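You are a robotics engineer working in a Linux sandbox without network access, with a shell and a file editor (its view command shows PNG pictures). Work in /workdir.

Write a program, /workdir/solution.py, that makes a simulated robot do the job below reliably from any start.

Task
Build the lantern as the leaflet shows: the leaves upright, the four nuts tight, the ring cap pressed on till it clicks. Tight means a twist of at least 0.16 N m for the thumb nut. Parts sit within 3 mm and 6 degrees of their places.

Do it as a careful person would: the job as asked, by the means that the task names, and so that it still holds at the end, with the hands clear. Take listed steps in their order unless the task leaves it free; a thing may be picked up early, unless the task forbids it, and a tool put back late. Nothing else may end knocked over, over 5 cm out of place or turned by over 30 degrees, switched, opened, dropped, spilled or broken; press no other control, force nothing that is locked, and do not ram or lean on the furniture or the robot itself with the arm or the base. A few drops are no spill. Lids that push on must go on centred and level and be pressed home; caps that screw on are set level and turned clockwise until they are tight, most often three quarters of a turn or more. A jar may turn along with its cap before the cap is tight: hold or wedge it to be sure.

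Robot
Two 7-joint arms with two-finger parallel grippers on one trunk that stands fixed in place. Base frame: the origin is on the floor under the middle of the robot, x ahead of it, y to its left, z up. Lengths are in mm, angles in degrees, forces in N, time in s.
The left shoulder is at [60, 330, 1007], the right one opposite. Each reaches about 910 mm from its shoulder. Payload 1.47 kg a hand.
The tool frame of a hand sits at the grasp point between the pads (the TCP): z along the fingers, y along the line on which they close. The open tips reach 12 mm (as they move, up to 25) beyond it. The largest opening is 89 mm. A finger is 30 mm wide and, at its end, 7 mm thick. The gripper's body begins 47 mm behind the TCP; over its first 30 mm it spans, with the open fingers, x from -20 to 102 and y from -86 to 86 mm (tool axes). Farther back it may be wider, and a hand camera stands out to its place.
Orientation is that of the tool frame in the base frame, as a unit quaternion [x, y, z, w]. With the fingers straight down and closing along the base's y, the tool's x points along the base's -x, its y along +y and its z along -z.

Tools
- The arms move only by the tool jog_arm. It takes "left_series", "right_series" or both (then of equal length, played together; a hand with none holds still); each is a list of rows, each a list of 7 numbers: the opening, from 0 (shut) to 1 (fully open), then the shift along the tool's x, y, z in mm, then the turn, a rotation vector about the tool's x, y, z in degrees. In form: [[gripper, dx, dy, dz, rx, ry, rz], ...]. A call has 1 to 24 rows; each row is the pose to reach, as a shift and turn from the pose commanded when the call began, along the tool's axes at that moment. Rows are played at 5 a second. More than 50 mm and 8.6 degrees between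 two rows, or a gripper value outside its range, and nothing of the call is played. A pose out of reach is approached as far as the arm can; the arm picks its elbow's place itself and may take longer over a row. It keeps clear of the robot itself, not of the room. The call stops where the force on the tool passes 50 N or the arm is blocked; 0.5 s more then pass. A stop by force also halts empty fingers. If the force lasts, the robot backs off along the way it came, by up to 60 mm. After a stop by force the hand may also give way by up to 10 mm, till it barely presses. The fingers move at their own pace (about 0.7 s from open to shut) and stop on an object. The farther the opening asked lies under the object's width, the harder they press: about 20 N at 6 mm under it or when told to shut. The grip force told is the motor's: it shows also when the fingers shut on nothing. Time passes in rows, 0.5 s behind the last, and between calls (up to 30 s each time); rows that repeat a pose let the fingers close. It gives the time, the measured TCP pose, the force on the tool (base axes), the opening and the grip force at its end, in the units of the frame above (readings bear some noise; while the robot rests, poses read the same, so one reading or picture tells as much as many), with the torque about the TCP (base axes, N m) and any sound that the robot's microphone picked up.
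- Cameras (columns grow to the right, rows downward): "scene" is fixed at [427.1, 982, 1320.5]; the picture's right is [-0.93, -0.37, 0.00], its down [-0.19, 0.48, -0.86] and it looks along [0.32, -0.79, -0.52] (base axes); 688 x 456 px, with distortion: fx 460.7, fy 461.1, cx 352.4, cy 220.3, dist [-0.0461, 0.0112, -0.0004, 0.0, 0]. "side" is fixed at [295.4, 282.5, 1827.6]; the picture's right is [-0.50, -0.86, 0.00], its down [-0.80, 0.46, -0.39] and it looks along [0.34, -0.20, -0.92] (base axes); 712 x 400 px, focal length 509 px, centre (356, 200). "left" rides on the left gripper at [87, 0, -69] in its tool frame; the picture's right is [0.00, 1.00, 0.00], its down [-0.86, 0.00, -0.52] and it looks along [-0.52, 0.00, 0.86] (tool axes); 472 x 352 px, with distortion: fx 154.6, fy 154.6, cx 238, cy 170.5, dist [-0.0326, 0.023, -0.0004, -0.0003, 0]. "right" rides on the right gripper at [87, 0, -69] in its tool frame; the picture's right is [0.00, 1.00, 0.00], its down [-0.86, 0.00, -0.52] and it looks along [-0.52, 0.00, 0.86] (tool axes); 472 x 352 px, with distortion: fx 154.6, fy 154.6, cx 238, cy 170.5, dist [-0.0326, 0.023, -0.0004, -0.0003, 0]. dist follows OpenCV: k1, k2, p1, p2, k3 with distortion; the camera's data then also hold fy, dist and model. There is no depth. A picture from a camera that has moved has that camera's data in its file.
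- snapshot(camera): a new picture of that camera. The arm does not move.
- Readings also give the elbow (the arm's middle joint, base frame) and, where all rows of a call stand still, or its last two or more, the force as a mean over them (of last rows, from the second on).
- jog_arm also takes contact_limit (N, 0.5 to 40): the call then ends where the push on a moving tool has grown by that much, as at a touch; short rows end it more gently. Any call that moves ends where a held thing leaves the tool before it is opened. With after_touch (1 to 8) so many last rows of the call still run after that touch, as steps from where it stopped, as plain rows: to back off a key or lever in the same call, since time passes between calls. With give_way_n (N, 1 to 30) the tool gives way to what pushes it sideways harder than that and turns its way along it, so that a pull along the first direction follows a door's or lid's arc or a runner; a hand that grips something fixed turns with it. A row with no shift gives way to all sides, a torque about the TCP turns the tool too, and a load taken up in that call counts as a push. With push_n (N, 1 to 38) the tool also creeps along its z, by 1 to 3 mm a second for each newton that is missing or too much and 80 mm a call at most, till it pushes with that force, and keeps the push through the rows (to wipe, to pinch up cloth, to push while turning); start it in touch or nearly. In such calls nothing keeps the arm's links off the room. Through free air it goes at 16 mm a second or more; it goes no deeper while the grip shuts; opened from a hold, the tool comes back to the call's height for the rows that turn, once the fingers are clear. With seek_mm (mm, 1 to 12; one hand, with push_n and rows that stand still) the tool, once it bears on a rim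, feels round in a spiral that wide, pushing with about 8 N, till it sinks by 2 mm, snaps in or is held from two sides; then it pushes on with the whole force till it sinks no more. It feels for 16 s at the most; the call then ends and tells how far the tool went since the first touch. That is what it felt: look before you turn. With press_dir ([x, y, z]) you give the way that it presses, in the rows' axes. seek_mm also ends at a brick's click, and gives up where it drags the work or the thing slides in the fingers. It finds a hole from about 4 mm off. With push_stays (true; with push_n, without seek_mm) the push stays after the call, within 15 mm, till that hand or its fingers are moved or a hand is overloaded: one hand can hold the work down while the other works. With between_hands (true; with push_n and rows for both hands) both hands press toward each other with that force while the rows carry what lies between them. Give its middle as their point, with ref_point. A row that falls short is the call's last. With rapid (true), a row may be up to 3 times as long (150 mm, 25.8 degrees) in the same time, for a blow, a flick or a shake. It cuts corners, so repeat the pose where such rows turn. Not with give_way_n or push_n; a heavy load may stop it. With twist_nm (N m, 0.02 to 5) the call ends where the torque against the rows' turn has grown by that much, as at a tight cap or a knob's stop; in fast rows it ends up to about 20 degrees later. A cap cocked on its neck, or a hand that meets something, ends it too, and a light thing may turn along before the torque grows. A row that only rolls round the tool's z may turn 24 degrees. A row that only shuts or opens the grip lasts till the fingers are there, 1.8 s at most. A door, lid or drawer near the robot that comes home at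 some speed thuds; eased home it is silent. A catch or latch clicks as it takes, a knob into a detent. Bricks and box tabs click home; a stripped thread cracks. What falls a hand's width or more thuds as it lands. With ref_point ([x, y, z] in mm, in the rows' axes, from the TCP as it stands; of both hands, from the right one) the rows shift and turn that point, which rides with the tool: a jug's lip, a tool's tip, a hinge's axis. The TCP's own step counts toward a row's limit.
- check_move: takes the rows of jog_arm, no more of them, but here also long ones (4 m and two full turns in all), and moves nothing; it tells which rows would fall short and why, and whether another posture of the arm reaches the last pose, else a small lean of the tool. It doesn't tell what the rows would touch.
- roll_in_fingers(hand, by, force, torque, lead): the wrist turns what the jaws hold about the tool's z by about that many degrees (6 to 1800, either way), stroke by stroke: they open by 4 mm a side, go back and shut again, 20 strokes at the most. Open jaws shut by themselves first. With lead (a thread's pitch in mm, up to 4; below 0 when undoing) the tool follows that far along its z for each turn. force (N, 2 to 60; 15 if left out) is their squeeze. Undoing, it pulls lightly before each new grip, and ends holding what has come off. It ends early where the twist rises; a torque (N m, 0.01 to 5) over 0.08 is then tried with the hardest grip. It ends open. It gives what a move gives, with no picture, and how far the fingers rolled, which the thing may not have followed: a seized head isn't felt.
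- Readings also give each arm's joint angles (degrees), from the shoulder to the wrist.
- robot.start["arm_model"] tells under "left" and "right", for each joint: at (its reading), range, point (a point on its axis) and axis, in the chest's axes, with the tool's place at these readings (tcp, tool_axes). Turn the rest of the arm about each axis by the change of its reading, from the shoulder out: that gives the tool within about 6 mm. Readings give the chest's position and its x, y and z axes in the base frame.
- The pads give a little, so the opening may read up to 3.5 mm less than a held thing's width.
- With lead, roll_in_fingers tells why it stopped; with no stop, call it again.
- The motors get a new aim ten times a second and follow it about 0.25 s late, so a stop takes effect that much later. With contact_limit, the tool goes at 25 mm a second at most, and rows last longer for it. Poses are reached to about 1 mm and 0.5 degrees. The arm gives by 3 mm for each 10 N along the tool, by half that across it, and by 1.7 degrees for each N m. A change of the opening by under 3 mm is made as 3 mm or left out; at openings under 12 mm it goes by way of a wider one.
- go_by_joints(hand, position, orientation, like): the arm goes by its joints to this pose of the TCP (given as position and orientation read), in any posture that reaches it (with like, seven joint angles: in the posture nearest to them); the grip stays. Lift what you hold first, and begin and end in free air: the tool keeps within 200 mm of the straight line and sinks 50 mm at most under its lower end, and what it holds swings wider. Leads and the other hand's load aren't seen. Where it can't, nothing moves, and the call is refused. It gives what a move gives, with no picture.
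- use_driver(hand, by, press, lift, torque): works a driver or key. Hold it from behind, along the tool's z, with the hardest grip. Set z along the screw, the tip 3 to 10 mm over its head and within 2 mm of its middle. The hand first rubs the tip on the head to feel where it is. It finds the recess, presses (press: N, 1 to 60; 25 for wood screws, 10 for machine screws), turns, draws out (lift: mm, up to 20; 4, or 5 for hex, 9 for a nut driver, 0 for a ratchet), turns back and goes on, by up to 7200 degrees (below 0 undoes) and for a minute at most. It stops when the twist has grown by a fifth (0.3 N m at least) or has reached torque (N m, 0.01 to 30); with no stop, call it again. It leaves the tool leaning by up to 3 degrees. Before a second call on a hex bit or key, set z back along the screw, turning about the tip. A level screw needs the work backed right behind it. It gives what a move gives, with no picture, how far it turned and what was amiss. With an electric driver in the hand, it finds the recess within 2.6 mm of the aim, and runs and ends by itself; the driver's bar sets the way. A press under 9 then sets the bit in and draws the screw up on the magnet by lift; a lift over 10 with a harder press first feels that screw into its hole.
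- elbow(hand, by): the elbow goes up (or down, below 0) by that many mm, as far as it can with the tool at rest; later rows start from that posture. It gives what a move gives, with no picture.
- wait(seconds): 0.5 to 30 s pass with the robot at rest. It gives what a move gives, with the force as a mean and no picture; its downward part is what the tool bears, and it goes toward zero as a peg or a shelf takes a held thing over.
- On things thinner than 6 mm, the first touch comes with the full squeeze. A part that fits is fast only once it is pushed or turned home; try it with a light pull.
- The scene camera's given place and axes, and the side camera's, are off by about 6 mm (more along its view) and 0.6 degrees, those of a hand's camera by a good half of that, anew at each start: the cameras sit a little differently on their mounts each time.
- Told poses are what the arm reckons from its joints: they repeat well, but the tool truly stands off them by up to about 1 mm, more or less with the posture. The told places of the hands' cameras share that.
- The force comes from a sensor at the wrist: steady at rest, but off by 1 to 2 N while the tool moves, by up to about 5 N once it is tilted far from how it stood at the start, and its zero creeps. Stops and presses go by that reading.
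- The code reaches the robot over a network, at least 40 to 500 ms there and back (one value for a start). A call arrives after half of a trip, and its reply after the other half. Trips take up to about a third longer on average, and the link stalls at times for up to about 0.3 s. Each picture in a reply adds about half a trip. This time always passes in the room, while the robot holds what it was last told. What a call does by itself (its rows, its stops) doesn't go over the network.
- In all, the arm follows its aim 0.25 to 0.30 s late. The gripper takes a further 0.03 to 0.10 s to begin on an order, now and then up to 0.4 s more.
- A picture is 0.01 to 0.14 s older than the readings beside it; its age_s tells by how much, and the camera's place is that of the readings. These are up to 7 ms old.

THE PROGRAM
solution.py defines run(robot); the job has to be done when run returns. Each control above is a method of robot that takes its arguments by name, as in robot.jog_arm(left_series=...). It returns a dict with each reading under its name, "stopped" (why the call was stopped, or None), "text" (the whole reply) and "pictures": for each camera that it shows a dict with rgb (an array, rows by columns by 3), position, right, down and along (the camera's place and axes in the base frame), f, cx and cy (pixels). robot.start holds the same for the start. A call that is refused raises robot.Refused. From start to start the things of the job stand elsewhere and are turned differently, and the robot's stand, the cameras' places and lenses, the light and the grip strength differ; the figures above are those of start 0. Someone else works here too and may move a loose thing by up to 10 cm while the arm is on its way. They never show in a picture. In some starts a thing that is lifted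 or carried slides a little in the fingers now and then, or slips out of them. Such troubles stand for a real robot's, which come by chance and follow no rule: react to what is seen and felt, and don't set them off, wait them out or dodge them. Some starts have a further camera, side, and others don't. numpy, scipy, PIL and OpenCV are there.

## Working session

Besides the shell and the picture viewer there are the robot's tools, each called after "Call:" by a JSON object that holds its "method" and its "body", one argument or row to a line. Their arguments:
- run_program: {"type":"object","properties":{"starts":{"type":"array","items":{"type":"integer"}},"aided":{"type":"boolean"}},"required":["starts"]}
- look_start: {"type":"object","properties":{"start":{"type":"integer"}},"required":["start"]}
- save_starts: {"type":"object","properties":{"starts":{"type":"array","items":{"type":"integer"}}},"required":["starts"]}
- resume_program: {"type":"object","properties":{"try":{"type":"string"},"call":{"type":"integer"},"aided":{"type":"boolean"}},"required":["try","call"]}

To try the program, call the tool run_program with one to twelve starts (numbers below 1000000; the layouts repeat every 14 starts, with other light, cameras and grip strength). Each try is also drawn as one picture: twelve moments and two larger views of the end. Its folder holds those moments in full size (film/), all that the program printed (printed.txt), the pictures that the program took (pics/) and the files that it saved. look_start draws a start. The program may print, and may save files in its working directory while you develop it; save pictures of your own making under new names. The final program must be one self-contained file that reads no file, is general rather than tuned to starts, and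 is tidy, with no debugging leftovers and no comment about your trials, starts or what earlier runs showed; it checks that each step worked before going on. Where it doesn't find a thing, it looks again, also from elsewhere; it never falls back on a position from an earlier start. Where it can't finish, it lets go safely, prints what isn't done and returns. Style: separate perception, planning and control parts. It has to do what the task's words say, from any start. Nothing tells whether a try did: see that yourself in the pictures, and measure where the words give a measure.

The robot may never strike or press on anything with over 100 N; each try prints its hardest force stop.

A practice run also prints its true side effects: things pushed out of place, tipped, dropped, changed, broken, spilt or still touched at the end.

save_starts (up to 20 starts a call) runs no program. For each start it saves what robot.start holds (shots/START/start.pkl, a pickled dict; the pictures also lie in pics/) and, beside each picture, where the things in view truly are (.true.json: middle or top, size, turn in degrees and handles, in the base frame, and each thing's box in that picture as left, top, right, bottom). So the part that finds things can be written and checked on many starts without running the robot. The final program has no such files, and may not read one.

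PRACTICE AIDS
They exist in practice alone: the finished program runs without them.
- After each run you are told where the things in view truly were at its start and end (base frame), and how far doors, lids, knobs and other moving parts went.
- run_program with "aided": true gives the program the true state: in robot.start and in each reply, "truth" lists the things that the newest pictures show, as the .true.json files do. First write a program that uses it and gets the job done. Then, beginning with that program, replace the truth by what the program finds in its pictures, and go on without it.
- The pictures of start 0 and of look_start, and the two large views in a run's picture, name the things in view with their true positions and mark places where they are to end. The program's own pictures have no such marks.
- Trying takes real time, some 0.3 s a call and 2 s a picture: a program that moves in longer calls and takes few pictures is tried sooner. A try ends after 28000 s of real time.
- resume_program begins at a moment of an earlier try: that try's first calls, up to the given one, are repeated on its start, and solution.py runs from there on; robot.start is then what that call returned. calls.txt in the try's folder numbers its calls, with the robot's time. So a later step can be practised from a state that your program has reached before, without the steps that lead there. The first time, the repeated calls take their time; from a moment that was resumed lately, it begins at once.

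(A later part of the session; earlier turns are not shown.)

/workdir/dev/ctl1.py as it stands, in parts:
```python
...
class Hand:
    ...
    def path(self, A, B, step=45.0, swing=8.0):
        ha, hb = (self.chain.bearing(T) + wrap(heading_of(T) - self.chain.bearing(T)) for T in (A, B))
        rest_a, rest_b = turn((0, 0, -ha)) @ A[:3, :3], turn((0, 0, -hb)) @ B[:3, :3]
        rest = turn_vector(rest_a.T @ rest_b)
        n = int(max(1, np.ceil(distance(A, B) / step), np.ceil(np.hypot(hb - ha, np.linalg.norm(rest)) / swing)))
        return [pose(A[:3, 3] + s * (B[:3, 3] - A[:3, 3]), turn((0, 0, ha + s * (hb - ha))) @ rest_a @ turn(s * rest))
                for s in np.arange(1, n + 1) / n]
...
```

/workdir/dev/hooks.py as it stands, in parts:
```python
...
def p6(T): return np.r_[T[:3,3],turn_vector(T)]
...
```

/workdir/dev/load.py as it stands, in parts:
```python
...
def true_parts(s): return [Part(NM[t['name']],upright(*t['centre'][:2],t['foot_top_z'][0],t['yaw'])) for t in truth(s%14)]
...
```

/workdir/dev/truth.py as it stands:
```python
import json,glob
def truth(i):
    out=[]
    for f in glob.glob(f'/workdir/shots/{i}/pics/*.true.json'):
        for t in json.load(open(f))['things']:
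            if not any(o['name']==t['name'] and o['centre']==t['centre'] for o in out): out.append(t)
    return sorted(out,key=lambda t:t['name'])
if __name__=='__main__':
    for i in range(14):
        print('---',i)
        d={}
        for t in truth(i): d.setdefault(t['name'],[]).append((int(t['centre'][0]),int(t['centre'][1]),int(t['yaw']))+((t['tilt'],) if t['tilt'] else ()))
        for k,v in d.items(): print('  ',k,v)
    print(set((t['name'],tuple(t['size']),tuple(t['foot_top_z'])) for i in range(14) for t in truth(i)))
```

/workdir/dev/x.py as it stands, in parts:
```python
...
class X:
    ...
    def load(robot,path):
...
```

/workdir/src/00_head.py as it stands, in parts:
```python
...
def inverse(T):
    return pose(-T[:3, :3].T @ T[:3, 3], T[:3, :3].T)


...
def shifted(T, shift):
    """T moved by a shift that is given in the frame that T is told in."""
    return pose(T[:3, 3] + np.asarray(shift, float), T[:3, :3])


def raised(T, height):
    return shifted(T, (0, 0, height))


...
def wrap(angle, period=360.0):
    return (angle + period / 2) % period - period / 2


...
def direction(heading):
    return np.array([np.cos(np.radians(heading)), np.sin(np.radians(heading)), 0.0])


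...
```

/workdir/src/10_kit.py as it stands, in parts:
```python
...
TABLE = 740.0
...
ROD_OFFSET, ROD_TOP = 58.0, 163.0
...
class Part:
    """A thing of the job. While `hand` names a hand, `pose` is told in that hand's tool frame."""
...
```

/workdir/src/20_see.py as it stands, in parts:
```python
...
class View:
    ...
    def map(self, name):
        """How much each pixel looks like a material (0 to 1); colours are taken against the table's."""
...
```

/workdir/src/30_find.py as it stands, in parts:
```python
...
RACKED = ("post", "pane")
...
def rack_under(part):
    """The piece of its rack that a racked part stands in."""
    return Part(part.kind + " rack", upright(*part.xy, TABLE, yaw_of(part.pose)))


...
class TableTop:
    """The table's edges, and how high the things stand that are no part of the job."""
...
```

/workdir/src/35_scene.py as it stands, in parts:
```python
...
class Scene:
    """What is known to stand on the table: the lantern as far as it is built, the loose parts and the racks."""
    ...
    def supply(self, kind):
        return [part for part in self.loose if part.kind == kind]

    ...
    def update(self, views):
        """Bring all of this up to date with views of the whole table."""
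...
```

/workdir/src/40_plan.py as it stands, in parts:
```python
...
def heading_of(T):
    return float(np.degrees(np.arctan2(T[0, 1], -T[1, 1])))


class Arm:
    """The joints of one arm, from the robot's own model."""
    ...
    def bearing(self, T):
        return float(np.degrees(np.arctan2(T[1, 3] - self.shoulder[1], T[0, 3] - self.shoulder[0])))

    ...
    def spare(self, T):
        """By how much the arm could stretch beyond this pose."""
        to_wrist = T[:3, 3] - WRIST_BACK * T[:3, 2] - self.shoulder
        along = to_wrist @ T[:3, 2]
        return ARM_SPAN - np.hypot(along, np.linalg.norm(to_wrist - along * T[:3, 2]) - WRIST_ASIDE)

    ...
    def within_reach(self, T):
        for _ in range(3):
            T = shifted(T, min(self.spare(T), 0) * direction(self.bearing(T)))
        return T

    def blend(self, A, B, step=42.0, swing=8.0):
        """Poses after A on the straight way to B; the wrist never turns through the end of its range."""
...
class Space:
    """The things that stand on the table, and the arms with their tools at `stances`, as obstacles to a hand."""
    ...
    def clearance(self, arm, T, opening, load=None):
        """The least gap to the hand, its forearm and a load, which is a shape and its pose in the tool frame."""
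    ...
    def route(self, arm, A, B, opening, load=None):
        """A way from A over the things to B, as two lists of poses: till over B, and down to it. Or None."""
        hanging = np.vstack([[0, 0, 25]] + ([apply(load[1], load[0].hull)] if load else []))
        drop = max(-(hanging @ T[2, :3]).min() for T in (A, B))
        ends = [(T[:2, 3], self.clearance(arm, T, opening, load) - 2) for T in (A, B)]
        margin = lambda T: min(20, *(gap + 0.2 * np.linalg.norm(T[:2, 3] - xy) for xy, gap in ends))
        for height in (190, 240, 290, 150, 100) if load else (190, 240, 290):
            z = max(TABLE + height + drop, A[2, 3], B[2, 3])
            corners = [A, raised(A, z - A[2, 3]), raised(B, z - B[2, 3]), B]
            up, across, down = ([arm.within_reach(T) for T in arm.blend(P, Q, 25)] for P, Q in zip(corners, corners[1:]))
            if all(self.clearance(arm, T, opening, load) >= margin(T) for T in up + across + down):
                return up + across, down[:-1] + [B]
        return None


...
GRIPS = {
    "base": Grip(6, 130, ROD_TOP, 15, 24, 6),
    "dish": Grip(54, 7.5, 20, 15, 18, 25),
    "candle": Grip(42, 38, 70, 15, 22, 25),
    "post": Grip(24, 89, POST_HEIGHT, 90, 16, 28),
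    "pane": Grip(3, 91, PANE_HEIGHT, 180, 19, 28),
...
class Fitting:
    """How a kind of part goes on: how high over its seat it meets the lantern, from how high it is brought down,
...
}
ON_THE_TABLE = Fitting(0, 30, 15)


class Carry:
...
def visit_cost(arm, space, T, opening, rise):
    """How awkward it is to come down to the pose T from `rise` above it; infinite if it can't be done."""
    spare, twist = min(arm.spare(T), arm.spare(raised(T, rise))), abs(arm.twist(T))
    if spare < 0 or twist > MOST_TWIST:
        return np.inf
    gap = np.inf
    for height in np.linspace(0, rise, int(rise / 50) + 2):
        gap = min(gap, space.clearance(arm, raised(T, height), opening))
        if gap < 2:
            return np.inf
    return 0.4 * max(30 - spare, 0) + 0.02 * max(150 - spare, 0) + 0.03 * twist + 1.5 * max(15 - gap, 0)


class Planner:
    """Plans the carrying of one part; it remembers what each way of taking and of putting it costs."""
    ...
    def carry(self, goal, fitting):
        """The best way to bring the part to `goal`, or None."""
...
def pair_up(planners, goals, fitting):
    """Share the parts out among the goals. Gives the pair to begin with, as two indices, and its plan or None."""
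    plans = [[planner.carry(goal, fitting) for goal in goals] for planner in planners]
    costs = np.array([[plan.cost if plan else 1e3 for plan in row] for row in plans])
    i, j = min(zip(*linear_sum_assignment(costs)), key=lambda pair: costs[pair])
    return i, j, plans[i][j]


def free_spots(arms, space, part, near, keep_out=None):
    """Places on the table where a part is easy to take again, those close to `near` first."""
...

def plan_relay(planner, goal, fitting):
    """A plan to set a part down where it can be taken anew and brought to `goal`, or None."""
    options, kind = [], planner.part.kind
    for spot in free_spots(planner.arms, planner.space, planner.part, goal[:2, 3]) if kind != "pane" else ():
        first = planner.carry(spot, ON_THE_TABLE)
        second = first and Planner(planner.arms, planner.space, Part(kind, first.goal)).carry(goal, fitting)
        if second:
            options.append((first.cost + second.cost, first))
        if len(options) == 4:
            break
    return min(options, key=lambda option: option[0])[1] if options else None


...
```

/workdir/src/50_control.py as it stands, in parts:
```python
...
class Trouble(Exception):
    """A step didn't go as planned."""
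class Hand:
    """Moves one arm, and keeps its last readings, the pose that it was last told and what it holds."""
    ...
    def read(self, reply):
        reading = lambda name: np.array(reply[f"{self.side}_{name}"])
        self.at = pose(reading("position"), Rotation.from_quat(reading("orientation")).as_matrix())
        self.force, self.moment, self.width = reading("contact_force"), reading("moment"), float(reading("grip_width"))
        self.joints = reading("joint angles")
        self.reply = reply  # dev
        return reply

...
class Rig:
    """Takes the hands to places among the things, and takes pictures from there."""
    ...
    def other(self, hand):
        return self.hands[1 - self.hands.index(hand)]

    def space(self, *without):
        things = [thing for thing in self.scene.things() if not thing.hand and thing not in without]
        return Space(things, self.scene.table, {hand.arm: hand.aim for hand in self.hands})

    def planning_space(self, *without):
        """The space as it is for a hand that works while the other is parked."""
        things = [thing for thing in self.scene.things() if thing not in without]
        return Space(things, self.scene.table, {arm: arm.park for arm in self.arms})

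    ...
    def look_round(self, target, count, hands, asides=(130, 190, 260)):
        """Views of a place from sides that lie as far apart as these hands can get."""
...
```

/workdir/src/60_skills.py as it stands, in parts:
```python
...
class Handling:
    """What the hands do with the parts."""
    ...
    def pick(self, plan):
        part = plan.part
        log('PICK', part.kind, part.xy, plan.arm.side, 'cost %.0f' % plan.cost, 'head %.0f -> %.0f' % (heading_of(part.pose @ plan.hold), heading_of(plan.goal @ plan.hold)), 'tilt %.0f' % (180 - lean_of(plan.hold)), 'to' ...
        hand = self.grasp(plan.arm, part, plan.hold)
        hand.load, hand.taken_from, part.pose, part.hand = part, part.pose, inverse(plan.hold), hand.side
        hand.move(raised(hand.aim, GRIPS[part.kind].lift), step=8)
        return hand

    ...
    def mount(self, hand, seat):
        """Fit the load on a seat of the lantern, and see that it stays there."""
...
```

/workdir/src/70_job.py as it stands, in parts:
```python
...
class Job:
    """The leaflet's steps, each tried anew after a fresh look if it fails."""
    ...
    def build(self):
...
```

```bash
                self.take_stock()

    def take_stock(self):
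        """Find the lantern and all parts that are still needed, looking from elsewhere while one is lacking."""
        scene, views = self.scene, []
        for _ in range(3):
            views += self.rig.survey()
            scene.update(views)
            if scene.lantern and not any(scene.lacking(kind) for kind in SEATS):
                break
        if not scene.lantern:
            raise Trouble("the base isn't to be found")
        for kind in RACKED:
            self.study(kind, views)
        log('STOCK', 'base', p6(scene.lantern.pose), {k: scene.lacking(k) for k in SEATS if scene.lacking(k)}, 't', self.rig.hands[1].reply['t'])  # dev
        stock_log(self, views)  # dev

    def study(self, kind, survey):
        """Take a closer look at the posts or the panes: where just they stand, and where the grooves are."""
        parts, scenery = self.scene.supply(kind), self.scene.things()
        if parts:
            middle = np.array([*np.mean([part.xy for part in parts], 0), TABLE + 70])
            views = survey + self.rig.look_round(middle, 3, self.rig.hands)
            fit(views, {part: FREEDOM[kind] for part in parts}, scenery, (2, 1.5), {view: ARM_SLACK for view in views})
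            leads = [orient_post(views, post, scenery) for post in parts if kind == "post"]
            log('  leads', np.array(leads))  # dev

    def bring_base_in(self):
        """Draw the base to where the hands reach all of its seats, unless it stands there already."""
        scene, arms = self.scene, self.rig.arms
        for tows_made in range(4):
            racked = {kind: [part.pose[:3, 3] for part in scene.supply(kind) or [scene.lantern]] for kind in RACKED}
            suppliers = {kind: min(arms, key=lambda arm: arm.range_to(racked[kind]).max()) for kind in RACKED}
            small = [part for part in scene.loose if part.kind in SMALL]
            now = site_cost(scene.lantern.pose, arms, suppliers, scene.table)
            tows = plan_tows(scene.lantern, arms, suppliers, self.rig.planning_space(scene.lantern, *small), small)
            log('SITE', now, 'best', tows and tows[0][0], len(tows))  # dev
            if now < np.inf and (tows_made or not tows or now < tows[0][0] + WORTH_A_TOW):
                return
            grips = ((tow, plan_rod_grip(arms, self.rig.planning_space(), scene.lantern, tow)) for _, tow in tows[:40])
            tow, grip = next((pair for pair in grips if pair[1]), (None, None))
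            if not tow:
                break
            for part in tow.in_the_way(small):
                plan = plan_aside(Planner(arms, self.rig.planning_space(part), part), tow.room)
                if not plan:
                    raise Trouble(f"there is no room to put the {part.kind} aside")
                self.handling.carry(plan)
            self.handling.tow(*grip, tow)
            self.clear_hands()
            self.take_stock()
        raise Trouble("the base can't be brought within reach")

    def fit_one(self, kind):
        """Mount one more part of a kind, by way of a spot on the table if one grip won't do."""
        scene, fitting = self.scene, FITTINGS[kind]
        for _ in range(3):
            planners = [Planner(self.rig.arms, self.rig.planning_space(part), part) for part in scene.supply(kind)]
            if not planners:
                raise Trouble(f"no {kind} is to be found")
            goals = [scene.lantern.pose @ seat for seat in scene.open_seats[kind]]
            i, j, plan = pair_up(planners, goals, fitting)
            if plan:
                seat = inverse(scene.lantern.pose) @ plan.goal
                return self.handling.mount(self.handling.pick(plan), seat)
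            plan = plan_relay(planners[i], goals[j], fitting)
            if not plan:
                break
            self.handling.carry(plan)
        raise Trouble(f"there is no way to bring the {kind} to its place")

    def clear_hands(self):
        """Put back what is still held, and park both hands."""
        for hand in self.rig.hands:
            hand.rest()
            if hand.load and hand.width < GRIPS[hand.load.kind].width / 2:
                self.scene.loose.remove(hand.load)
                hand.load = None
        for hand in self.rig.hands:
            if hand.load:
                self.handling.set_down(hand, hand.taken_from)
        for hand in self.rig.hands:
            self.rig.park(hand)

    def left_to_do(self):
        return ", ".join(f"{len(seats)} x {kind}" for kind, seats in self.scene.open_seats.items() if seats)


def run(robot):
    job = Job(robot)
    try:
        job.build()
        print("The lantern is built.")
    except (Trouble, robot.Refused) as trouble:
        print(f"Stopped: {trouble}. Not mounted: {job.left_to_do()}.")
        job.clear_hands()
E
python3 - <<'E'
p='/workdir/src/10_kit.py'; s=open(p).read()
s=s.replace("FULL_OPENING = 88.8\n","THREAD_PITCH = 1.0\nFULL_OPENING = 88.8\n"); open(p,'w').write(s)
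p='/workdir/src/30_find.py'; s=open(p).read()
s=s.replace('''FREEDOM.update(post=(15, 15, 0, 0.5, 0.5, 15), pane=(15, 15, 0, 1, 1, 15))
''','''FREEDOM.update(post=(15, 15, 0, 0.5, 0.5, 15), pane=(15, 15, 0, 1, 1, 15))
# The hand that is about to take a pane sees it edge-on.
SEEN_FROM_THE_GRIP = dict(FREEDOM, pane=(0, 3, 0, 1, 0, 2))
''');open(p,'w').write(s)
E
cat > dev/hooks.py <<'E'


import pickle, time, sys, copyreg, io, traceback
np.set_printoptions(precision=2,suppress=True,linewidth=250)
LOG=open('log.txt','w') if not globals().get('OFFLINE') else sys.stdout
QUIET=[False]
def log(*a):
    if not QUIET[0]: print(*a,file=LOG,flush=True)
def show(h,tag=''):
    extra=[l[:200] for l in h.reply['text'].split('\n') if not l.startswith(('left_','right_','t:','chest','left joints','right joints'))]
    log(tag,h.side[0],'t',h.reply['t'],h.at[:3,3],'d',h.at[:3,3]-h.aim[:3,3],'F',h.force,'M',h.moment,'w',h.width,*extra)
def p6(T): return np.r_[T[:3,3],turn_vector(T)]
NM={'lantern base':'base','lantern roof':'roof','corner post':'post','thumb nut':'nut','candle dish':'dish','lantern candle':'candle','ring cap':'cap','leaf pane':'pane'}
def truth_of(replies,kind,near):
    ts=[t for r in replies for t in r.get('truth',[]) if NM.get(t['name'])==kind]
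    return min(ts,key=lambda t:np.linalg.norm(np.array(t['centre'])-near),default=None)
def tline(replies,part,T):
    c=apply(T,(0,0,part.shape.height/2 if part.kind!='base' else 81.5)); t=truth_of(replies,part.kind,c)
    if not t: return '%s ?'%part.kind
    per={'base':90,'roof':90,'post':360,'pane':180,'cap':180}.get(part.kind)
    return '%s est-true %s yaw %s tilt %s foot %s'%(part.kind,(c-t['centre'])[:3 if part.kind!='base' else 2].round(1),per and round(wrap(yaw_of(T)-t['yaw'],per),1),t['tilt'],t['foot_top_z'][0])
class _P(pickle.Pickler):
    """Pickles the program's own classes by name, and leaves out the robot."""
    def persistent_id(self,o):
        if isinstance(o,type) and globals().get(o.__name__) is o and o.__module__==Part.__module__: return ('class',o.__name__)
        if o is self.robot: return ('robot',)
class _U(pickle.Unpickler):
    def persistent_load(self,k): return globals()[k[1]] if k[0]=='class' else self.robot
def dump(o,path,robot):
    p=_P(open(path,'wb'),2); p.robot=robot or object(); p.dump(o)
def undump(path,robot=None):
    u=_U(open(path,'rb')); u.robot=robot; return u.load()
COUNT=[0,0]
def keep(hd,tag,views,part,seat=None):
    COUNT[0]+=1; rs=[v.reply for v in views]
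    dump(dict(scene=hd.scene,part=part,seat=seat,views=[(v.camera,v.reply['pictures'][v.camera.name],v.tools,v.openings) for v in views],truth=[r.get('truth') for r in rs]),'v%03d_%s.pkl'%(COUNT[0],tag),hd.rig.robot)
    T=hd.scene.lantern.pose@seat if seat is not None else part.pose_in(views[0].tools)
    log('  v%03d'%COUNT[0],tag,*([tline(rs,part,T)]+([tline(rs,hd.scene.lantern,hd.scene.lantern.pose)] if tag[:3]!='pre' else []) if 'truth' in rs[0] else []))
def stock_log(job,views):
    COUNT[0]+=1; rs=[v.reply for v in views]
    dump(dict(scene=job.scene,views=[(v.camera,v.reply['pictures'][v.camera.name],v.tools,v.openings) for v in views]),'v%03d_stock.pkl'%COUNT[0],job.robot)
    if 'truth' in rs[0]: log('  v%03d'%COUNT[0],' | '.join(tline(rs,p,p.pose).replace('est-true ','').split(' tilt')[0].replace(' yaw None','') for p in [job.scene.lantern]+job.scene.loose))
def checkpoint(job,name,args):
    COUNT[1]+=1; t=job.robot.wait(seconds=0.5)['t']
    for h in job.rig.hands: h.reply={k:v for k,v in h.reply.items() if k not in ('pictures','truth')}
    dump(job,'c%02d.pkl'%COUNT[1],job.robot); log('== c%02d'%COUNT[1],name,args,'t',t)
_run=run
def run(robot):
    try: _run(robot)
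    except Exception: log(traceback.format_exc()); raise
E
cat > dev/build.sh <<'E'
#!/bin/bash
# dev: sources + hooks (+ extra file); final: sources without the "# dev" lines
cd /workdir
if [ "$1" = final ]; then cat src/[0-9]*.py | grep -v '  # dev$' > solution.py
else cat src/[0-9]*.py dev/hooks.py $2 > solution.py; fi
python3 -m py_compile solution.py && wc -l solution.py
E
chmod +x dev/build.sh
python3 - <<'E'
p='/workdir/dev/load.py'; s=open(p).read()
s=s.replace("from truth import truth\n","OFFLINE=True\nexec(open('/workdir/dev/hooks.py').read())\nfrom truth import truth\n")
s+='''def load_views(path):
    d=undump(path); d['views']=[View(*v) for v in d['views']]; return d
'''
open(p,'w').write(s)
E
dev/build.sh dev
```

```text
1959 solution.py
```

```bash
cd /workdir && cat > dev/dry.py <<'E'
"""Planning only: perfect perception, moves happen at once."""
exec(open('/workdir/dev/load.py').read())
import os
class FakeRobot:
    class Refused(Exception): pass
    def __init__(s,n): s.start=pickle.load(open(f'/workdir/shots/{n%14}/start.pkl','rb'))
    def wait(s,seconds): return s.start
def checkpoint(*a): pass
def stock(s):
    src=s if os.path.exists(f'/tmp/stock{s}.pkl') else 1
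    parts,racks,tb=pickle.load(open(f'/tmp/stock{src}.pkl','rb')); table=TableTop.__new__(TableTop); table.__dict__=tb
    if src==s: parts=[Part(*p) for p in parts]
    else:
        parts=true_parts(s); table.leaflet=table.leaflet*0+(980-table.origin[0]-table.cell*np.arange(len(table.leaflet)))[:,None]
        sp=Space(parts,table,{}); parts.append(Part('nut',free_spots([Arm(FakeRobot(s).start,k) for k in ('left','right')],sp,Part('nut',np.eye(4)),(700,200))[0]))
    return parts,table
def dry(s,parts,table,verbose=True):
    job=Job(FakeRobot(s)); sc=job.scene; rig=job.rig; hd=job.handling; out=[]
    sc.table=table; sc.lantern=[p for p in parts if p.kind=='base'][0]; sc.loose=[p for p in parts if p.kind!='base']; sc.racks=[rack_under(p) for p in parts if p.kind in RACKED]
    def play(h,poses,**o):
        for T in poses: assert h.arm.spare(T)>-4,('reach',h.arm.spare(T),p6(T))
        h.aim=h.at=poses[-1]; h.width=GRIPS[h.load.kind].width if h.load else h.opening; return dict(stopped=None)
    Hand.play=play; Hand.rest=lambda h:None; Hand.holds=lambda h,w:True
    def swing(h,g): h.aim=h.at=g
    Hand.swing_to=swing; Hand.unwind=lambda h:None; Hand.roll=lambda h,a,t:(a,True); Rig.look=lambda r,h:None
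    G=globals(); G.update(keep=lambda *a:None,show=lambda *a:None,confirm=lambda *a:True,lower=lambda h,g,e,p:h.play([g]) or 1,sink=lambda h,g,e:h.play([g]))
    Scene.gauge=lambda *a:(1,1); Scene.off_seat=lambda *a:0; Handling.click_on=lambda *a:None
    def ts():
        for kind in RACKED:
            n=len(rig.look_round(np.array([*np.mean([p.xy for p in sc.supply(kind) or [sc.lantern]],0),810]),3,rig.hands))
            if n<3: out.append('only %d views of %s'%(n,kind))
    job.take_stock=ts
    def lg(*a):
        if a[0]=='PICK': out.append('%s%s%s%s'%(a[1][:3],a[3][0].upper(),a[6][5:] if a[6][5:]!='0' else '','' if a[8][2]>741 else '>'))
        elif a[0]=='TOW': out.append('TOW%s(%d,%d,%d)'%(a[4][0].upper(),*a[3][0][:2],wrap(a[3][0][5],90)))
        elif a[0]=='SITE': out.append('[%.0f/%.0f]'%(a[1],a[3] or -1))
        elif a[0] in('TROUBLE','  NO WATCHER'): out.append('!'+str(a[-1]).strip())
    G['log']=lg; t0=time.time()
    try: job.build(); ok=True
    except Trouble as e: ok=False
    if verbose or not ok: print(s,'OK' if ok else 'FAIL','%.0fs'%(time.time()-t0),' '.join(out),flush=True)
    return ok
if __name__=='__main__':
    for s in map(int,sys.argv[1:]): dry(s,*stock(s))
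E
(python3 dev/dry.py 0 1 2 3 4 5 6 > /tmp/d1.txt 2>&1 & python3 dev/dry.py 7 8 9 10 11 12 13 > /tmp/d2.txt 2>&1; wait); cat /tmp/d1.txt /tmp/d2.txt | cut -c1-600
```

```text
0 OK 20s [inf/93] canL> nutL> nutR> nutL> TOWL(603,110,27) [43/42] disL canL posR6 posR30 posR6 posR30 panL panL panL panL6 rooR12 nutL nutL nutR nutL30> nutL capL
1 OK 15s [inf/71] nutL> nutR> canL> TOWL(597,142,-17) [33/41] disL canL posR12 posR24 posR42 posR42 panL6 panL6 panL12 panL12 rooR18 nutL nutL nutL nutL capL
2 FAIL 20s [inf/89] disL> nutL> nutR> nutL> TOWR(586,46,24) [48/47] disL canL posR posR posR18 posR24 panL panL panL6 panL12 rooR nutL !Trouble('there is no free way for the left hand') nutL !Trouble('there is no free way for the left hand') nutL !Trouble('there is no free way for the left hand') nutL !Trouble('there is no free way for the left hand')
3 OK 18s [inf/94] disL> nutR> nutL> canL> TOWL(576,49,-41) [51/50] disL canL posR posR posR18 posR24> posL panL panL panL panL rooR nutL nutR nutR nutL capL
4 FAIL 17s [inf/91] disL> nutL> nutR> TOWL(592,28,43) [54/54] disL canL posR posR posR18 posR18 panL panL panL6 panL12 rooR nutL !Trouble('there is no free way for the left hand') nutL !Trouble('there is no free way for the left hand') nutL !Trouble('there is no free way for the left hand') nutL !Trouble('there is no free way for the left hand')
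5 OK 17s [inf/64] nutR> nutL> TOWL(603,109,27) [43/42] disL36> disL canL posR6 posR24 posR12 posR30 panL panL panL panL6 rooR12 nutL nutR nutL nutR48> nutL capL
6 FAIL 22s [inf/67] disL> nutL> nutL> TOWL(600,193,22) [37/39] disL canL posR24 posR12 posR36 posL30 panL panL panL6 panL12 rooL18 nutL !Trouble('there is no free way for the left hand') nutL !Trouble('there is no free way for the left hand') nutL !Trouble('there is no free way for the left hand') nutL !Trouble('there is no free way for the left hand')
7 OK 18s [inf/49] TOWR(559,-50,7) [32/26] disL12> disL canL6> canL posR posR posR posR6 panL panL18 panL panL12 rooR42 nutL nutL nutL nutR capL
8 FAIL 17s [inf/151] disL> nutL12> nutR> nutL> TOWL(606,57,43) [96/91] disL canL posR posR posR24 posR24 panL6 panL18 panL6 panL6 rooR6 nutL nutR nutL nutR30> nutL !Trouble('there is no free way for the right hand')
9 OK 15s [inf/51] nutL> TOWL(598,159,19) [35/35] disL canL posR30 posR12 posR18 posR18> posL panL panL panL panL rooR18 nutL nutL nutL nutL capL
10 FAIL 18s [inf/97] disL> nutL> nutL> TOWL(604,109,-31) [35/42] disL canL posR posR24 posR24 posR36 panL panL panL panL rooL12 nutL nutL !Trouble('there is no free way for the left hand') nutL !Trouble('there is no free way for the left hand') nutL !Trouble('there is no free way for the left hand') nutL !Trouble('there is no free way for the left hand')
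11 FAIL 19s [inf/72] disL> nutR> nutL> TOWL(584,34,-20) [36/33] disL canL posR posR6 posR12 posR24 panL panL6 panL6 panL12 rooR48 nutL nutL !Trouble('there is no free way for the left hand') nutL !Trouble('there is no free way for the left hand') nutL !Trouble('there is no free way for the left hand') nutL !Trouble('there is no free way for the left hand')
12 FAIL 18s [inf/88] nutL> nutL> TOWL(576,52,-39) [49/49] disL30> disL canL posR posR posR24 posR12 panL panL panL panL rooR nutL nutL nutR nutR36> nutL !Trouble('there is no free way for the right hand')
13 OK 20s [inf/94] disL> nutL> nutL> nutL> nutL> TOWL(602,79,26) [43/46] disL canL posR posR6 posR24 posR30 panL6 panL6 panL12 panL12 rooR12 nutL nutL nutR nutL capL
```

```bash
cd /workdir && cat > /tmp/t.py <<'E'
__name__='x'
exec(open('/workdir/dev/dry.py').read())
tr=Rig.travel
def travel(r,hand,goal):
    if not r.route(hand,goal):
        A,B=hand.aim,goal; sp=r.space(); arm=hand.arm; load=hand.load and (hand.load.shape,hand.load.pose); op=hand.width if load else hand.opening
        print(hand.side,A[:3,3],heading_of(A),B[:3,3],heading_of(B),bool(load),op,[sp.clearance(arm,T,op,load) for T in (A,B)],arm.spare(A),arm.spare(B), r.other(hand).aim[:3,3])
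        for z in (975,1025):
            corners = [A, raised(A, max(z - A[2, 3],0)), raised(B, max(z - B[2, 3],0)), B]
            print([(*T[:3,3].round().astype(int).tolist(),round(sp.clearance(arm,T,op,load))) for P, Q in zip(corners, corners[1:]) for T in map(arm.within_reach,arm.blend(P, Q, 25)) if sp.clearance(arm,T,op,load)<20])
        raise KeyError
    tr(r,hand,goal)
Rig.travel=travel
for s in (2,8):
    try: dry(s,*stock(s))
    except KeyError: pass
E
python3 /tmp/t.py 2>&1 | cut -c1-900
```

```text
left [489.91 218.69 939.48] -59.99999999999999 [525.   180.   799.94] 29.99999999999998 False 42 [np.float64(40.0), np.float64(14.185597885543586)] 370.1416871109569 225.4275939500531 [ 420. -430. 1050.]
[(525, 180, 866, 4), (525, 180, 844, 4), (525, 180, 822, 9), (525, 180, 800, 14)]
[(525, 180, 867, 4), (525, 180, 845, 4), (525, 180, 822, 8), (525, 180, 800, 14)]
right [562.94 232.94 804.1 ] 44.99999999999999 [ 420. -430. 1050.] 0.0 False 42 [np.float64(23.49368718202163), np.float64(40.0)] 73.71907279760751 224.44551702537825 [ 420.  430. 1050.]
[(563, 233, 829, 17), (563, 233, 853, 16), (563, 233, 877, 17)]
[(563, 233, 829, 17), (563, 233, 853, 16), (563, 233, 878, 17)]
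```

```bash
cd /workdir && python3 - <<'E'
p='/workdir/src/40_plan.py'; s=open(p).read()
s=s.replace('''        ends = [(T[:2, 3], self.clearance(arm, T, opening, load) - 2) for T in (A, B)]''','''        ends = [(T[:2, 3], min(self.clearance(arm, T, opening, load) - 2, 0)) for T in (A, B)]''')
s=s.replace('''    gap = np.inf
    for height in np.linspace(0, rise, int(rise / 50) + 2):
        gap = min(gap, space.clearance(arm, raised(T, height), opening))
''','''    gap, climb = np.inf, max(rise, TABLE + ROD_TOP - T[2, 3])
    for height in np.linspace(0, climb, int(climb / 40) + 2):
        gap = min(gap, space.clearance(arm, arm.within_reach(raised(T, height)), opening))
''')
s=s.replace('''        for _ in range(3):
            T = shifted(T, min(self.spare(T), 0) * direction(self.bearing(T)))
        return T''','''        while self.spare(T) < -0.5:
            T = shifted(T, self.spare(T) * direction(self.bearing(T)))
        return T''')
s=s.replace('''def plan_relay(planner, goal, fitting):
    """A plan to set a part down where it can be taken anew and brought to `goal`, or None."""''','''def plan_relay(planner, goal, fitting, direct):
    """A plan to set a part down where it can be taken anew and brought to `goal`.
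    None if there is none, or if the `direct` plan is about as good."""
    if direct and direct.cost < AWKWARD:
        return None''')
s=s.replace('''        if second:
            options.append((first.cost + second.cost, first))''','''        if second and (not direct or second.cost + 0.3 * first.cost < direct.cost - 12):
            options.append((first.cost + second.cost, first))''')
s=s.replace('''    for spot in free_spots(planner.arms, planner.space, planner.part, goal[:2, 3]) if kind != "pane" else ():''','''    for spot in free_spots(planner.arms, planner.space, planner.part, goal[:2, 3])[:25] if kind != "pane" else ():''')
s=s.replace('''ON_THE_TABLE = Fitting(0, 30, 15)
''','''ON_THE_TABLE = Fitting(0, 30, 15)
AWKWARD = 42.0
''')
open(p,'w').write(s)
p='/workdir/src/70_job.py'; s=open(p).read()
a=s.index('        for _ in range(3):\n            planners'); b=s.index('    def clear_hands')
s=s[:a]+'''        for relays_made in range(3):
            planners = [Planner(self.rig.arms, self.rig.planning_space(part), part) for part in scene.supply(kind)]
            if not planners:
                raise Trouble(f"no {kind} is to be found")
            goals = [scene.lantern.pose @ seat for seat in scene.open_seats[kind]]
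            i, j, plan = pair_up(planners, goals, fitting)
            relay = None if plan and relays_made else plan_relay(planners[i], goals[j], fitting, plan)
            if relay:
                self.handling.carry(relay)
            elif plan:
                seat = inverse(scene.lantern.pose) @ plan.goal
                return self.handling.mount(self.handling.pick(plan), seat)
        raise Trouble(f"there is no way to bring the {kind} to its place")

'''+s[b:]
open(p,'w').write(s)
p='/workdir/dev/dry.py'; s=open(p).read()
s=s.replace("'' if a[8][2]>741 else '>'))","'' if a[8][2]>741 else '>')+'/'+a[4][5:])")
open(p,'w').write(s)
E
(python3 dev/dry.py 0 1 2 3 4 5 6 > /tmp/d1.txt 2>&1 & python3 dev/dry.py 7 8 9 10 11 12 13 > /tmp/d2.txt 2>&1; wait); cat /tmp/d1.txt /tmp/d2.txt | cut -c1-500
```

```text
0 OK 23s [inf/93] canL>/0 nutL>/1 nutR>/2 nutL>/3 TOWL(603,110,27) [43/42] disL/15 canL/10 posR6/10 posR30/18 posR6/23 posR30/24 panL/12 panL/13 panL/13 panL6/8 rooR12/11 nutL/15 nutL/17 nutR/17 nutL30>/18 nutL/22 capL/6
1 OK 17s [inf/71] nutL>/4 nutR>/3 canL>/0 TOWL(597,142,-17) [33/41] disL/14 canL/8 posR12/22 posR24/17 posR42/35 posR>/4 posL/7 panL6/17 panL6/10 panL12/18 panL12/9 rooR18/14 nutL/16 nutL/16 nutL/17 nutL/19 capL/2
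2 OK 24s [inf/89] disL>/1 nutL>/6 nutR>/2 nutL>/3 TOWR(586,46,24) [48/47] disL/14 canL/13 posR/9 posR/7 posR18/14 posR24/21 panL/13 panL/5 panL6/17 panL12/12 rooR/5 nutR/18 nutL/21 nutL/20 nutR24>/18 nutL/29 capL/2
3 OK 20s [inf/94] disL>/2 nutR>/3 nutL>/3 canL>/2 TOWL(576,49,-41) [51/50] disL/15 canL/10 posR/8 posR/3 posR18/17 posR24>/15 posL/6 panL/12 panL/5 panL/13 panL/15 rooR/3 nutL/16 nutR/19 nutR/19 nutL/23 capL/2
4 OK 23s [inf/91] disL>/1 nutL>/2 nutR>/1 TOWL(592,28,43) [54/54] disL/15 canL/11 posR/9 posR/5 posR18/16 posR18/18 panL/11 panL/11 panL6/15 panL12/23 rooR/3 nutL/18 nutL/19 nutR/26 nutR12>/9 nutL/29 capL/2
5 OK 20s [inf/64] nutR>/1 nutL>/3 TOWL(603,109,27) [43/42] disL36>/32 disL/19 canL/10 posR6/11 posR24/17 posR12/23 posR30/28 panL/11 panL/2 panL/14 panL6/7 rooR12/9 nutL/17 nutR/17 nutL/19 nutR48>/31 nutL/24 capL/3
6 OK 19s [inf/67] disL>/0 nutL>/1 nutL>/1 TOWL(600,193,22) [37/39] disL/14 canL/11 posR24/20 posR12/10 posR36/25 posL36>/24 posL/5 panL/13 panL/15 panL6/15 panL12/11 rooL18/11 nutL/15 nutL/18 nutL/18 nutL/18 capL/2
7 OK 22s [inf/49] TOWR(559,-50,7) [32/26] disL12>/13 disL/15 canL6>/10 canL/10 posR/6 posR/5 posR/9 posR6/12 panL/13 panL18/13 panL/14 panL12/12 rooR42/25 nutL/15 nutL/18 nutL/19 nutR/20 capL/2
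8 OK 22s [inf/151] disL>/3 nutL12>/10 nutR>/5 nutL>/2 TOWL(606,57,43) [96/91] disL/15 canL/13 posR/10 posR/9 posR24/15 posR24/18 panL6/11 panL18/24 panL6/26 panL6/8 rooR6/7 nutL/16 nutR/17 nutL/17 nutR30>/19 nutL/30 capL/2
9 OK 17s [inf/51] nutL>/2 TOWL(598,159,19) [35/35] disL/14 canL/12 posR30/21 posR12/22 posR18/23 posR18>/12 posL/8 panL/12 panL/6 panL/13 panL/6 rooR18/13 nutL/17 nutL/18 nutL/19 nutL/27 capL/2
10 OK 22s [inf/97] disL>/2 nutL>/2 nutL>/1 TOWL(604,109,-31) [35/42] disL/15 canL/10 posR/14 posR24/22 posR24/28 posR36/23 panL/11 panL/4 panL/13 panL/14 rooL12/10 nutL/15 nutL/16 nutL/19 nutR12>/10 nutL/18 capL/2
11 OK 16s [inf/72] disL>/0 nutR>/2 nutL>/0 TOWL(584,34,-20) [36/33] disL/14 canL/10 posR/8 posR6/7 posR12/15 posR24/21 panL/9 panL6/21 panL6/16 panL12/23 rooR48/37 nutL/15 nutL/15 nutL/19 nutR/20 capL/4
12 OK 22s [inf/88] nutL>/3 nutL>/1 TOWL(576,52,-39) [49/49] disL30>/21 disL/13 canL/13 posR/9 posR/8 posR24/15 posR12/15 panL/11 panL/12 panL/13 panL/14 rooR/5 nutL/15 nutL/15 nutR/17 nutR36>/21 nutL/19 capL12/10
13 OK 22s [inf/94] disL>/1 nutL>/1 nutL>/11 nutL>/2 nutL>/6 TOWL(602,79,26) [43/46] disL/15 canL/13 posR/8 posR6/14 posR24/15 posR30/19 panL6/18 panL6/9 panL12/17 panL12/13 rooR12/9 nutL/15 nutL/17 nutR/17 nutL/31 capL/3
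```

```bash
cd /workdir && dev/build.sh dev
```

```text
1962 solution.py
```

Call:
{"method": "run_program", "body": {
  "starts": [0,1,3,8],
  "aided": true
}}

```text
start 0: the program ran to its end; ended at 2243 s after 773 calls; force stops 0; side effects: none; picture: runs/013_start0/film.png
truly, at the start (base frame, mm): lantern base middle [777.0, 70.0, 822.0], turned 174.0 degrees; candle dish middle [630.0, 553.0, 750.0], turned 82.0 degrees; lantern candle middle [540.0, 83.0, 778.0], turned -55.0 degrees; corner post middle [597.0, -260.0, 808.0], turned 68.0 degrees; leaf pane middle [697.0, 452.0, 805.0], turned -3.0 degrees; corner post middle [572.0, -321.0, 808.0], turned 68.0 degrees; leaf pane middle [694.0, 404.0, 805.0], turned -3.0 degrees; corner post middle [665.0, -288.0, 808.0], turned 68.0 degrees; leaf pane middle [691.0, 356.0, 805.0], turned -3.0 degrees; corner post middle [641.0, -349.0, 808.0], turned 68.0 degrees; leaf pane middle [688.0, 308.0, 805.0], turned -3.0 degrees; lantern roof middle [638.0, -131.0, 774.0], turned -93.0 degrees; ring cap middle [732.0, 220.0, 767.0], turned 34.0 degrees; thumb nut middle [860.0, 219.0, 748.0], turned -4.0 degrees; thumb nut middle [581.0, 206.0, 748.0], turned 79.0 degrees; thumb nut middle [605.0, 32.0, 748.0], turned 179.0 degrees
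truly, at the end (base frame, mm): lantern base middle [605.0, 127.0, 822.0], turned 130.0 degrees; candle dish middle [605.0, 128.0, 767.0], turned 17.0 degrees; lantern candle middle [606.0, 128.0, 799.0], turned -75.0 degrees; corner post middle [523.0, 135.0, 819.0], turned -50.0 degrees; leaf pane middle [568.0, 173.0, 821.0], turned 40.0 degrees; corner post middle [612.0, 210.0, 819.0], turned -140.0 degrees; leaf pane middle [642.0, 84.0, 821.0], turned 40.0 degrees; corner post middle [686.0, 121.0, 819.0], turned 130.0 degrees; leaf pane middle [560.0, 91.0, 821.0], turned -50.0 degrees; corner post middle [598.0, 46.0, 819.0], turned 40.0 degrees; leaf pane middle [649.0, 165.0, 821.0], turned -50.0 degrees; lantern roof middle [605.0, 127.0, 916.0], turned -50.0 degrees; ring cap middle [605.0, 127.0, 969.0], turned -47.0 degrees; thumb nut middle [686.0, 120.0, 899.0], turned -80.0 degrees; thumb nut middle [523.0, 135.0, 899.0], turned 114.0 degrees; thumb nut middle [612.0, 209.0, 899.0], turned 62.0 degrees
The lantern is built.

start 1: the program ran to its end; ended at 1274 s after 576 calls; force stops 0; side effects: none; picture: runs/013_start1/film.png
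truly, at the start (base frame, mm): lantern base middle [716.0, 207.0, 822.0], turned -170.0 degrees; candle dish middle [616.0, 603.0, 750.0], turned -146.0 degrees; lantern candle middle [510.0, 205.0, 778.0], turned -144.0 degrees; corner post middle [686.0, -229.0, 808.0], turned 103.0 degrees; leaf pane middle [736.0, 563.0, 805.0], turned 3.0 degrees; corner post middle [701.0, -293.0, 808.0], turned 103.0 degrees; leaf pane middle [738.0, 515.0, 805.0], turned 3.0 degrees; corner post middle [758.0, -212.0, 808.0], turned 103.0 degrees; leaf pane middle [740.0, 467.0, 805.0], turned 3.0 degrees; corner post middle [773.0, -277.0, 808.0], turned 103.0 degrees; leaf pane middle [742.0, 419.0, 805.0], turned 3.0 degrees; lantern roof middle [741.0, -65.0, 774.0], turned -96.0 degrees; ring cap middle [551.0, 499.0, 767.0], turned 60.0 degrees; thumb nut middle [588.0, 290.0, 748.0], turned -49.0 degrees; thumb nut middle [599.0, 139.0, 748.0], turned -95.0 degrees; thumb nut middle [553.0, 118.0, 748.0], turned 99.0 degrees
truly, at the end (base frame, mm): lantern base middle [591.0, 151.0, 822.0], turned 168.0 degrees; candle dish middle [591.0, 152.0, 767.0], turned 177.0 degrees; lantern candle middle [591.0, 153.0, 799.0], turned -141.0 degrees; corner post middle [522.0, 106.0, 819.0], turned -11.0 degrees; leaf pane middle [737.0, 565.0, 805.0], turned 2.0 degrees; corner post middle [546.0, 220.0, 819.0], turned -102.0 degrees; leaf pane middle [580.0, 95.0, 822.0], turned -12.0 degrees; corner post middle [636.0, 83.0, 819.0], turned 78.0 degrees; leaf pane middle [534.0, 164.0, 822.0], turned -102.0 degrees; corner post middle [659.0, 197.0, 819.0], turned 168.0 degrees; leaf pane middle [648.0, 140.0, 822.0], turned -101.0 degrees; lantern roof middle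 [741.0, -65.0, 774.0], turned -96.0 degrees; ring cap middle [551.0, 499.0, 767.0], turned 60.0 degrees; thumb nut middle [588.0, 290.0, 748.0], turned -49.0 degrees; thumb nut middle [525.0, 15.0, 748.0], turned 30.0 degrees; thumb nut middle [525.0, -60.0, 748.0], turned 68.0 degrees
Stopped: the left hand didn't get where it was sent (None). Not mounted: 1 x pane, 1 x roof, 4 x nut, 1 x cap.

start 3: the program ran to its end; ended at 2195 s after 777 calls; force stops 0; side effects: none; picture: runs/013_start3/film.png
truly, at the start (base frame, mm): lantern base middle [752.0, 56.0, 822.0], turned 45.0 degrees; candle dish middle [567.0, 81.0, 750.0], turned -83.0 degrees; lantern candle middle [599.0, 147.0, 778.0], turned 1.0 degrees; corner post middle [614.0, -376.0, 808.0], turned 86.0 degrees; leaf pane middle [683.0, 369.0, 805.0], turned -1.0 degrees; corner post middle [609.0, -442.0, 808.0], turned 86.0 degrees; leaf pane middle [682.0, 321.0, 805.0], turned -1.0 degrees; corner post middle [688.0, -381.0, 808.0], turned 86.0 degrees; leaf pane middle [682.0, 273.0, 805.0], turned -1.0 degrees; corner post middle [683.0, -447.0, 808.0], turned 86.0 degrees; leaf pane middle [681.0, 225.0, 805.0], turned -1.0 degrees; lantern roof middle [620.0, -233.0, 774.0], turned -83.0 degrees; ring cap middle [557.0, 340.0, 767.0], turned 76.0 degrees; thumb nut middle [577.0, -45.0, 748.0], turned 65.0 degrees; thumb nut middle [536.0, -112.0, 748.0], turned -54.0 degrees; thumb nut middle [645.0, -90.0, 748.0], turned -104.0 degrees
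truly, at the end (base frame, mm): lantern base middle [574.0, 49.0, 822.0], turned 48.0 degrees; candle dish middle [575.0, 49.0, 767.0], turned 25.0 degrees; lantern candle middle [575.0, 49.0, 799.0], turned -41.0 degrees; corner post middle [578.0, -33.0, 819.0], turned 48.0 degrees; leaf pane middle [618.0, 10.0, 821.0], turned 48.0 degrees; corner post middle [571.0, 130.0, 819.0], turned -131.0 degrees; leaf pane middle [614.0, 92.0, 821.0], turned -42.0 degrees; corner post middle [492.0, 45.0, 819.0], turned -42.0 degrees; leaf pane middle [531.0, 88.0, 821.0], turned 47.0 degrees; corner post middle [656.0, 53.0, 819.0], turned 137.0 degrees; leaf pane middle [536.0, 6.0, 821.0], turned -42.0 degrees; lantern roof middle [574.0, 48.0, 916.0], turned -42.0 degrees; ring cap middle [574.0, 48.0, 969.0], turned 47.0 degrees; thumb nut middle [493.0, 45.0, 899.0], turned 46.0 degrees; thumb nut middle [656.0, 52.0, 899.0], turned -19.0 degrees; thumb nut middle [578.0, -33.0, 899.0], turned -78.0 degrees
The lantern is built.

start 8: the program crashed; ended at 1439 s after 724 calls; force stops 0; side effects: ln pane2 is still touched; picture: runs/013_start8/film.png
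truly, at the start (base frame, mm): lantern base middle [877.0, 54.0, 822.0], turned -40.0 degrees; candle dish middle [592.0, 205.0, 750.0], turned -100.0 degrees; lantern candle middle [613.0, 282.0, 778.0], turned 0.0 degrees; corner post middle [596.0, -376.0, 808.0], turned 80.0 degrees; leaf pane middle [735.0, 362.0, 805.0], turned 7.0 degrees; corner post middle [585.0, -441.0, 808.0], turned 80.0 degrees; leaf pane middle [741.0, 314.0, 805.0], turned 7.0 degrees; corner post middle [669.0, -389.0, 808.0], turned 80.0 degrees; leaf pane middle [747.0, 267.0, 805.0], turned 7.0 degrees; corner post middle [657.0, -454.0, 808.0], turned 80.0 degrees; leaf pane middle [753.0, 219.0, 805.0], turned 7.0 degrees; lantern roof middle [675.0, -211.0, 774.0], turned -179.0 degrees; ring cap middle [623.0, 441.0, 767.0], turned 90.0 degrees; thumb nut middle [685.0, -38.0, 748.0], turned 13.0 degrees; thumb nut middle [624.0, 126.0, 748.0], turned -47.0 degrees; thumb nut middle [715.0, 25.0, 748.0], turned 49.0 degrees
truly, at the end (base frame, mm): lantern base middle [610.0, 83.0, 822.0], turned -46.0 degrees; candle dish middle [610.0, 83.0, 767.0], turned -71.0 degrees; lantern candle middle [610.0, 83.0, 799.0], turned 89.0 degrees; corner post middle [608.0, 0.0, 819.0], turned 43.0 degrees; leaf pane middle [734.0, 363.0, 805.0], turned 8.0 degrees; corner post middle [613.0, 164.0, 819.0], turned -136.0 degrees; leaf pane middle [740.0, 316.0, 805.0], turned 8.0 degrees; corner post middle [528.0, 85.0, 819.0], turned -45.0 degrees; leaf pane middle [728.0, 269.0, 965.0], turned 8.0 degrees; corner post middle [692.0, 81.0, 819.0], turned 133.0 degrees; leaf pane middle [753.0, 220.0, 805.0], turned 8.0 degrees; lantern roof middle [675.0, -211.0, 774.0],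 turned -179.0 degrees; ring cap middle [623.0, 441.0, 767.0], turned 90.0 degrees; thumb nut middle [675.0, -89.0, 748.0], turned -17.0 degrees; thumb nut middle [570.0, 375.0, 748.0], turned -6.0 degrees; thumb nut middle [571.0, -121.0, 748.0], turned 49.0 degrees
elf.handling.mount(self.handling.pick(plan), seat)
           ~~~~~~~~~~~~~~~~~~~^^^^^^^^^^^^^^^^^^^^^^^^^^^^^^^^
  File "solution.py", line 1746, in mount
    raise Trouble(f"the {part.kind} doesn't go into its place")
<run_path>.Trouble: the pane doesn't go into its place

During handling of the above exception, another exception occurred:

Traceback (most recent call last):
  File "solution.py", line 1908, in run
    job.build()
    ~~~~~~~~~^^
  File "solution.py", line 1804, in build
    self.persist(self.fit_one, kind)
    ~~~~~~~~~~~~^^^^^^^^^^^^^^^^^^^^
  File "solution.py", line 1817, in persist
    self.clear_hands()
    ~~~~~~~~~~~~~~~~^^
  File "solution.py", line 1897, in clear_hands
    self.handling.set_down(hand, hand.taken_from)
    ~~~~~~~~~~~~~~~~~~~~~~^^^^^^^^^^^^^^^^^^^^^^^
  File "solution.py", line 1677, in set_down
    self.rig.go_alone(hand, raised(goal, ON_THE_TABLE.rise))
    ~~~~~~~~~~~~~~~~~^^^^^^^^^^^^^^^^^^^^^^^^^^^^^^^^^^^^^^^
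  File "solution.py", line 1532, in go_alone
    self.travel(hand, goal)
    ~~~~~~~~~~~^^^^^^^^^^^^
  File "solution.py", line 1521, in travel
    hand.ease(*route[1])
    ~~~~~~~~~^^^^^^^^^^^
  File "solution.py", line 1453, in ease
    raise Trouble(f"the {self.side} hand met something on its way")
<run_path>.Trouble: the left hand met something on its way

During handling of the above exception, another exception occurred:

Traceback (most recent call last):
  File "solution.py", line 1961, in run
    try: _run(robot)
         ~~~~^^^^^^^
  File "solution.py", line 1912, in run
    job.clear_hands()
    ~~~~~~~~~~~~~~~^^
  File "solution.py", line 1897, in clear_hands
    self.handling.set_down(hand, hand.taken_from)
    ~~~~~~~~~~~~~~~~~~~~~~^^^^^^^^^^^^^^^^^^^^^^^
  File "solution.py", line 1677, in set_down
    self.rig.go_alone(hand, raised(goal, ON_THE_TABLE.rise))
    ~~~~~~~~~~~~~~~~~^^^^^^^^^^^^^^^^^^^^^^^^^^^^^^^^^^^^^^^
  File "solution.py", line 1532, in go_alone
    self.travel(hand, goal)
    ~~~~~~~~~~~^^^^^^^^^^^^
  File "solution.py", line 1521, in travel
    hand.ease(*route[1])
    ~~~~~~~~~^^^^^^^^^^^
  File "solution.py", line 1453, in ease
    raise Trouble(f"the {self.side} hand met something on its way")
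<run_path>.Trouble: the left hand met something on its way
```

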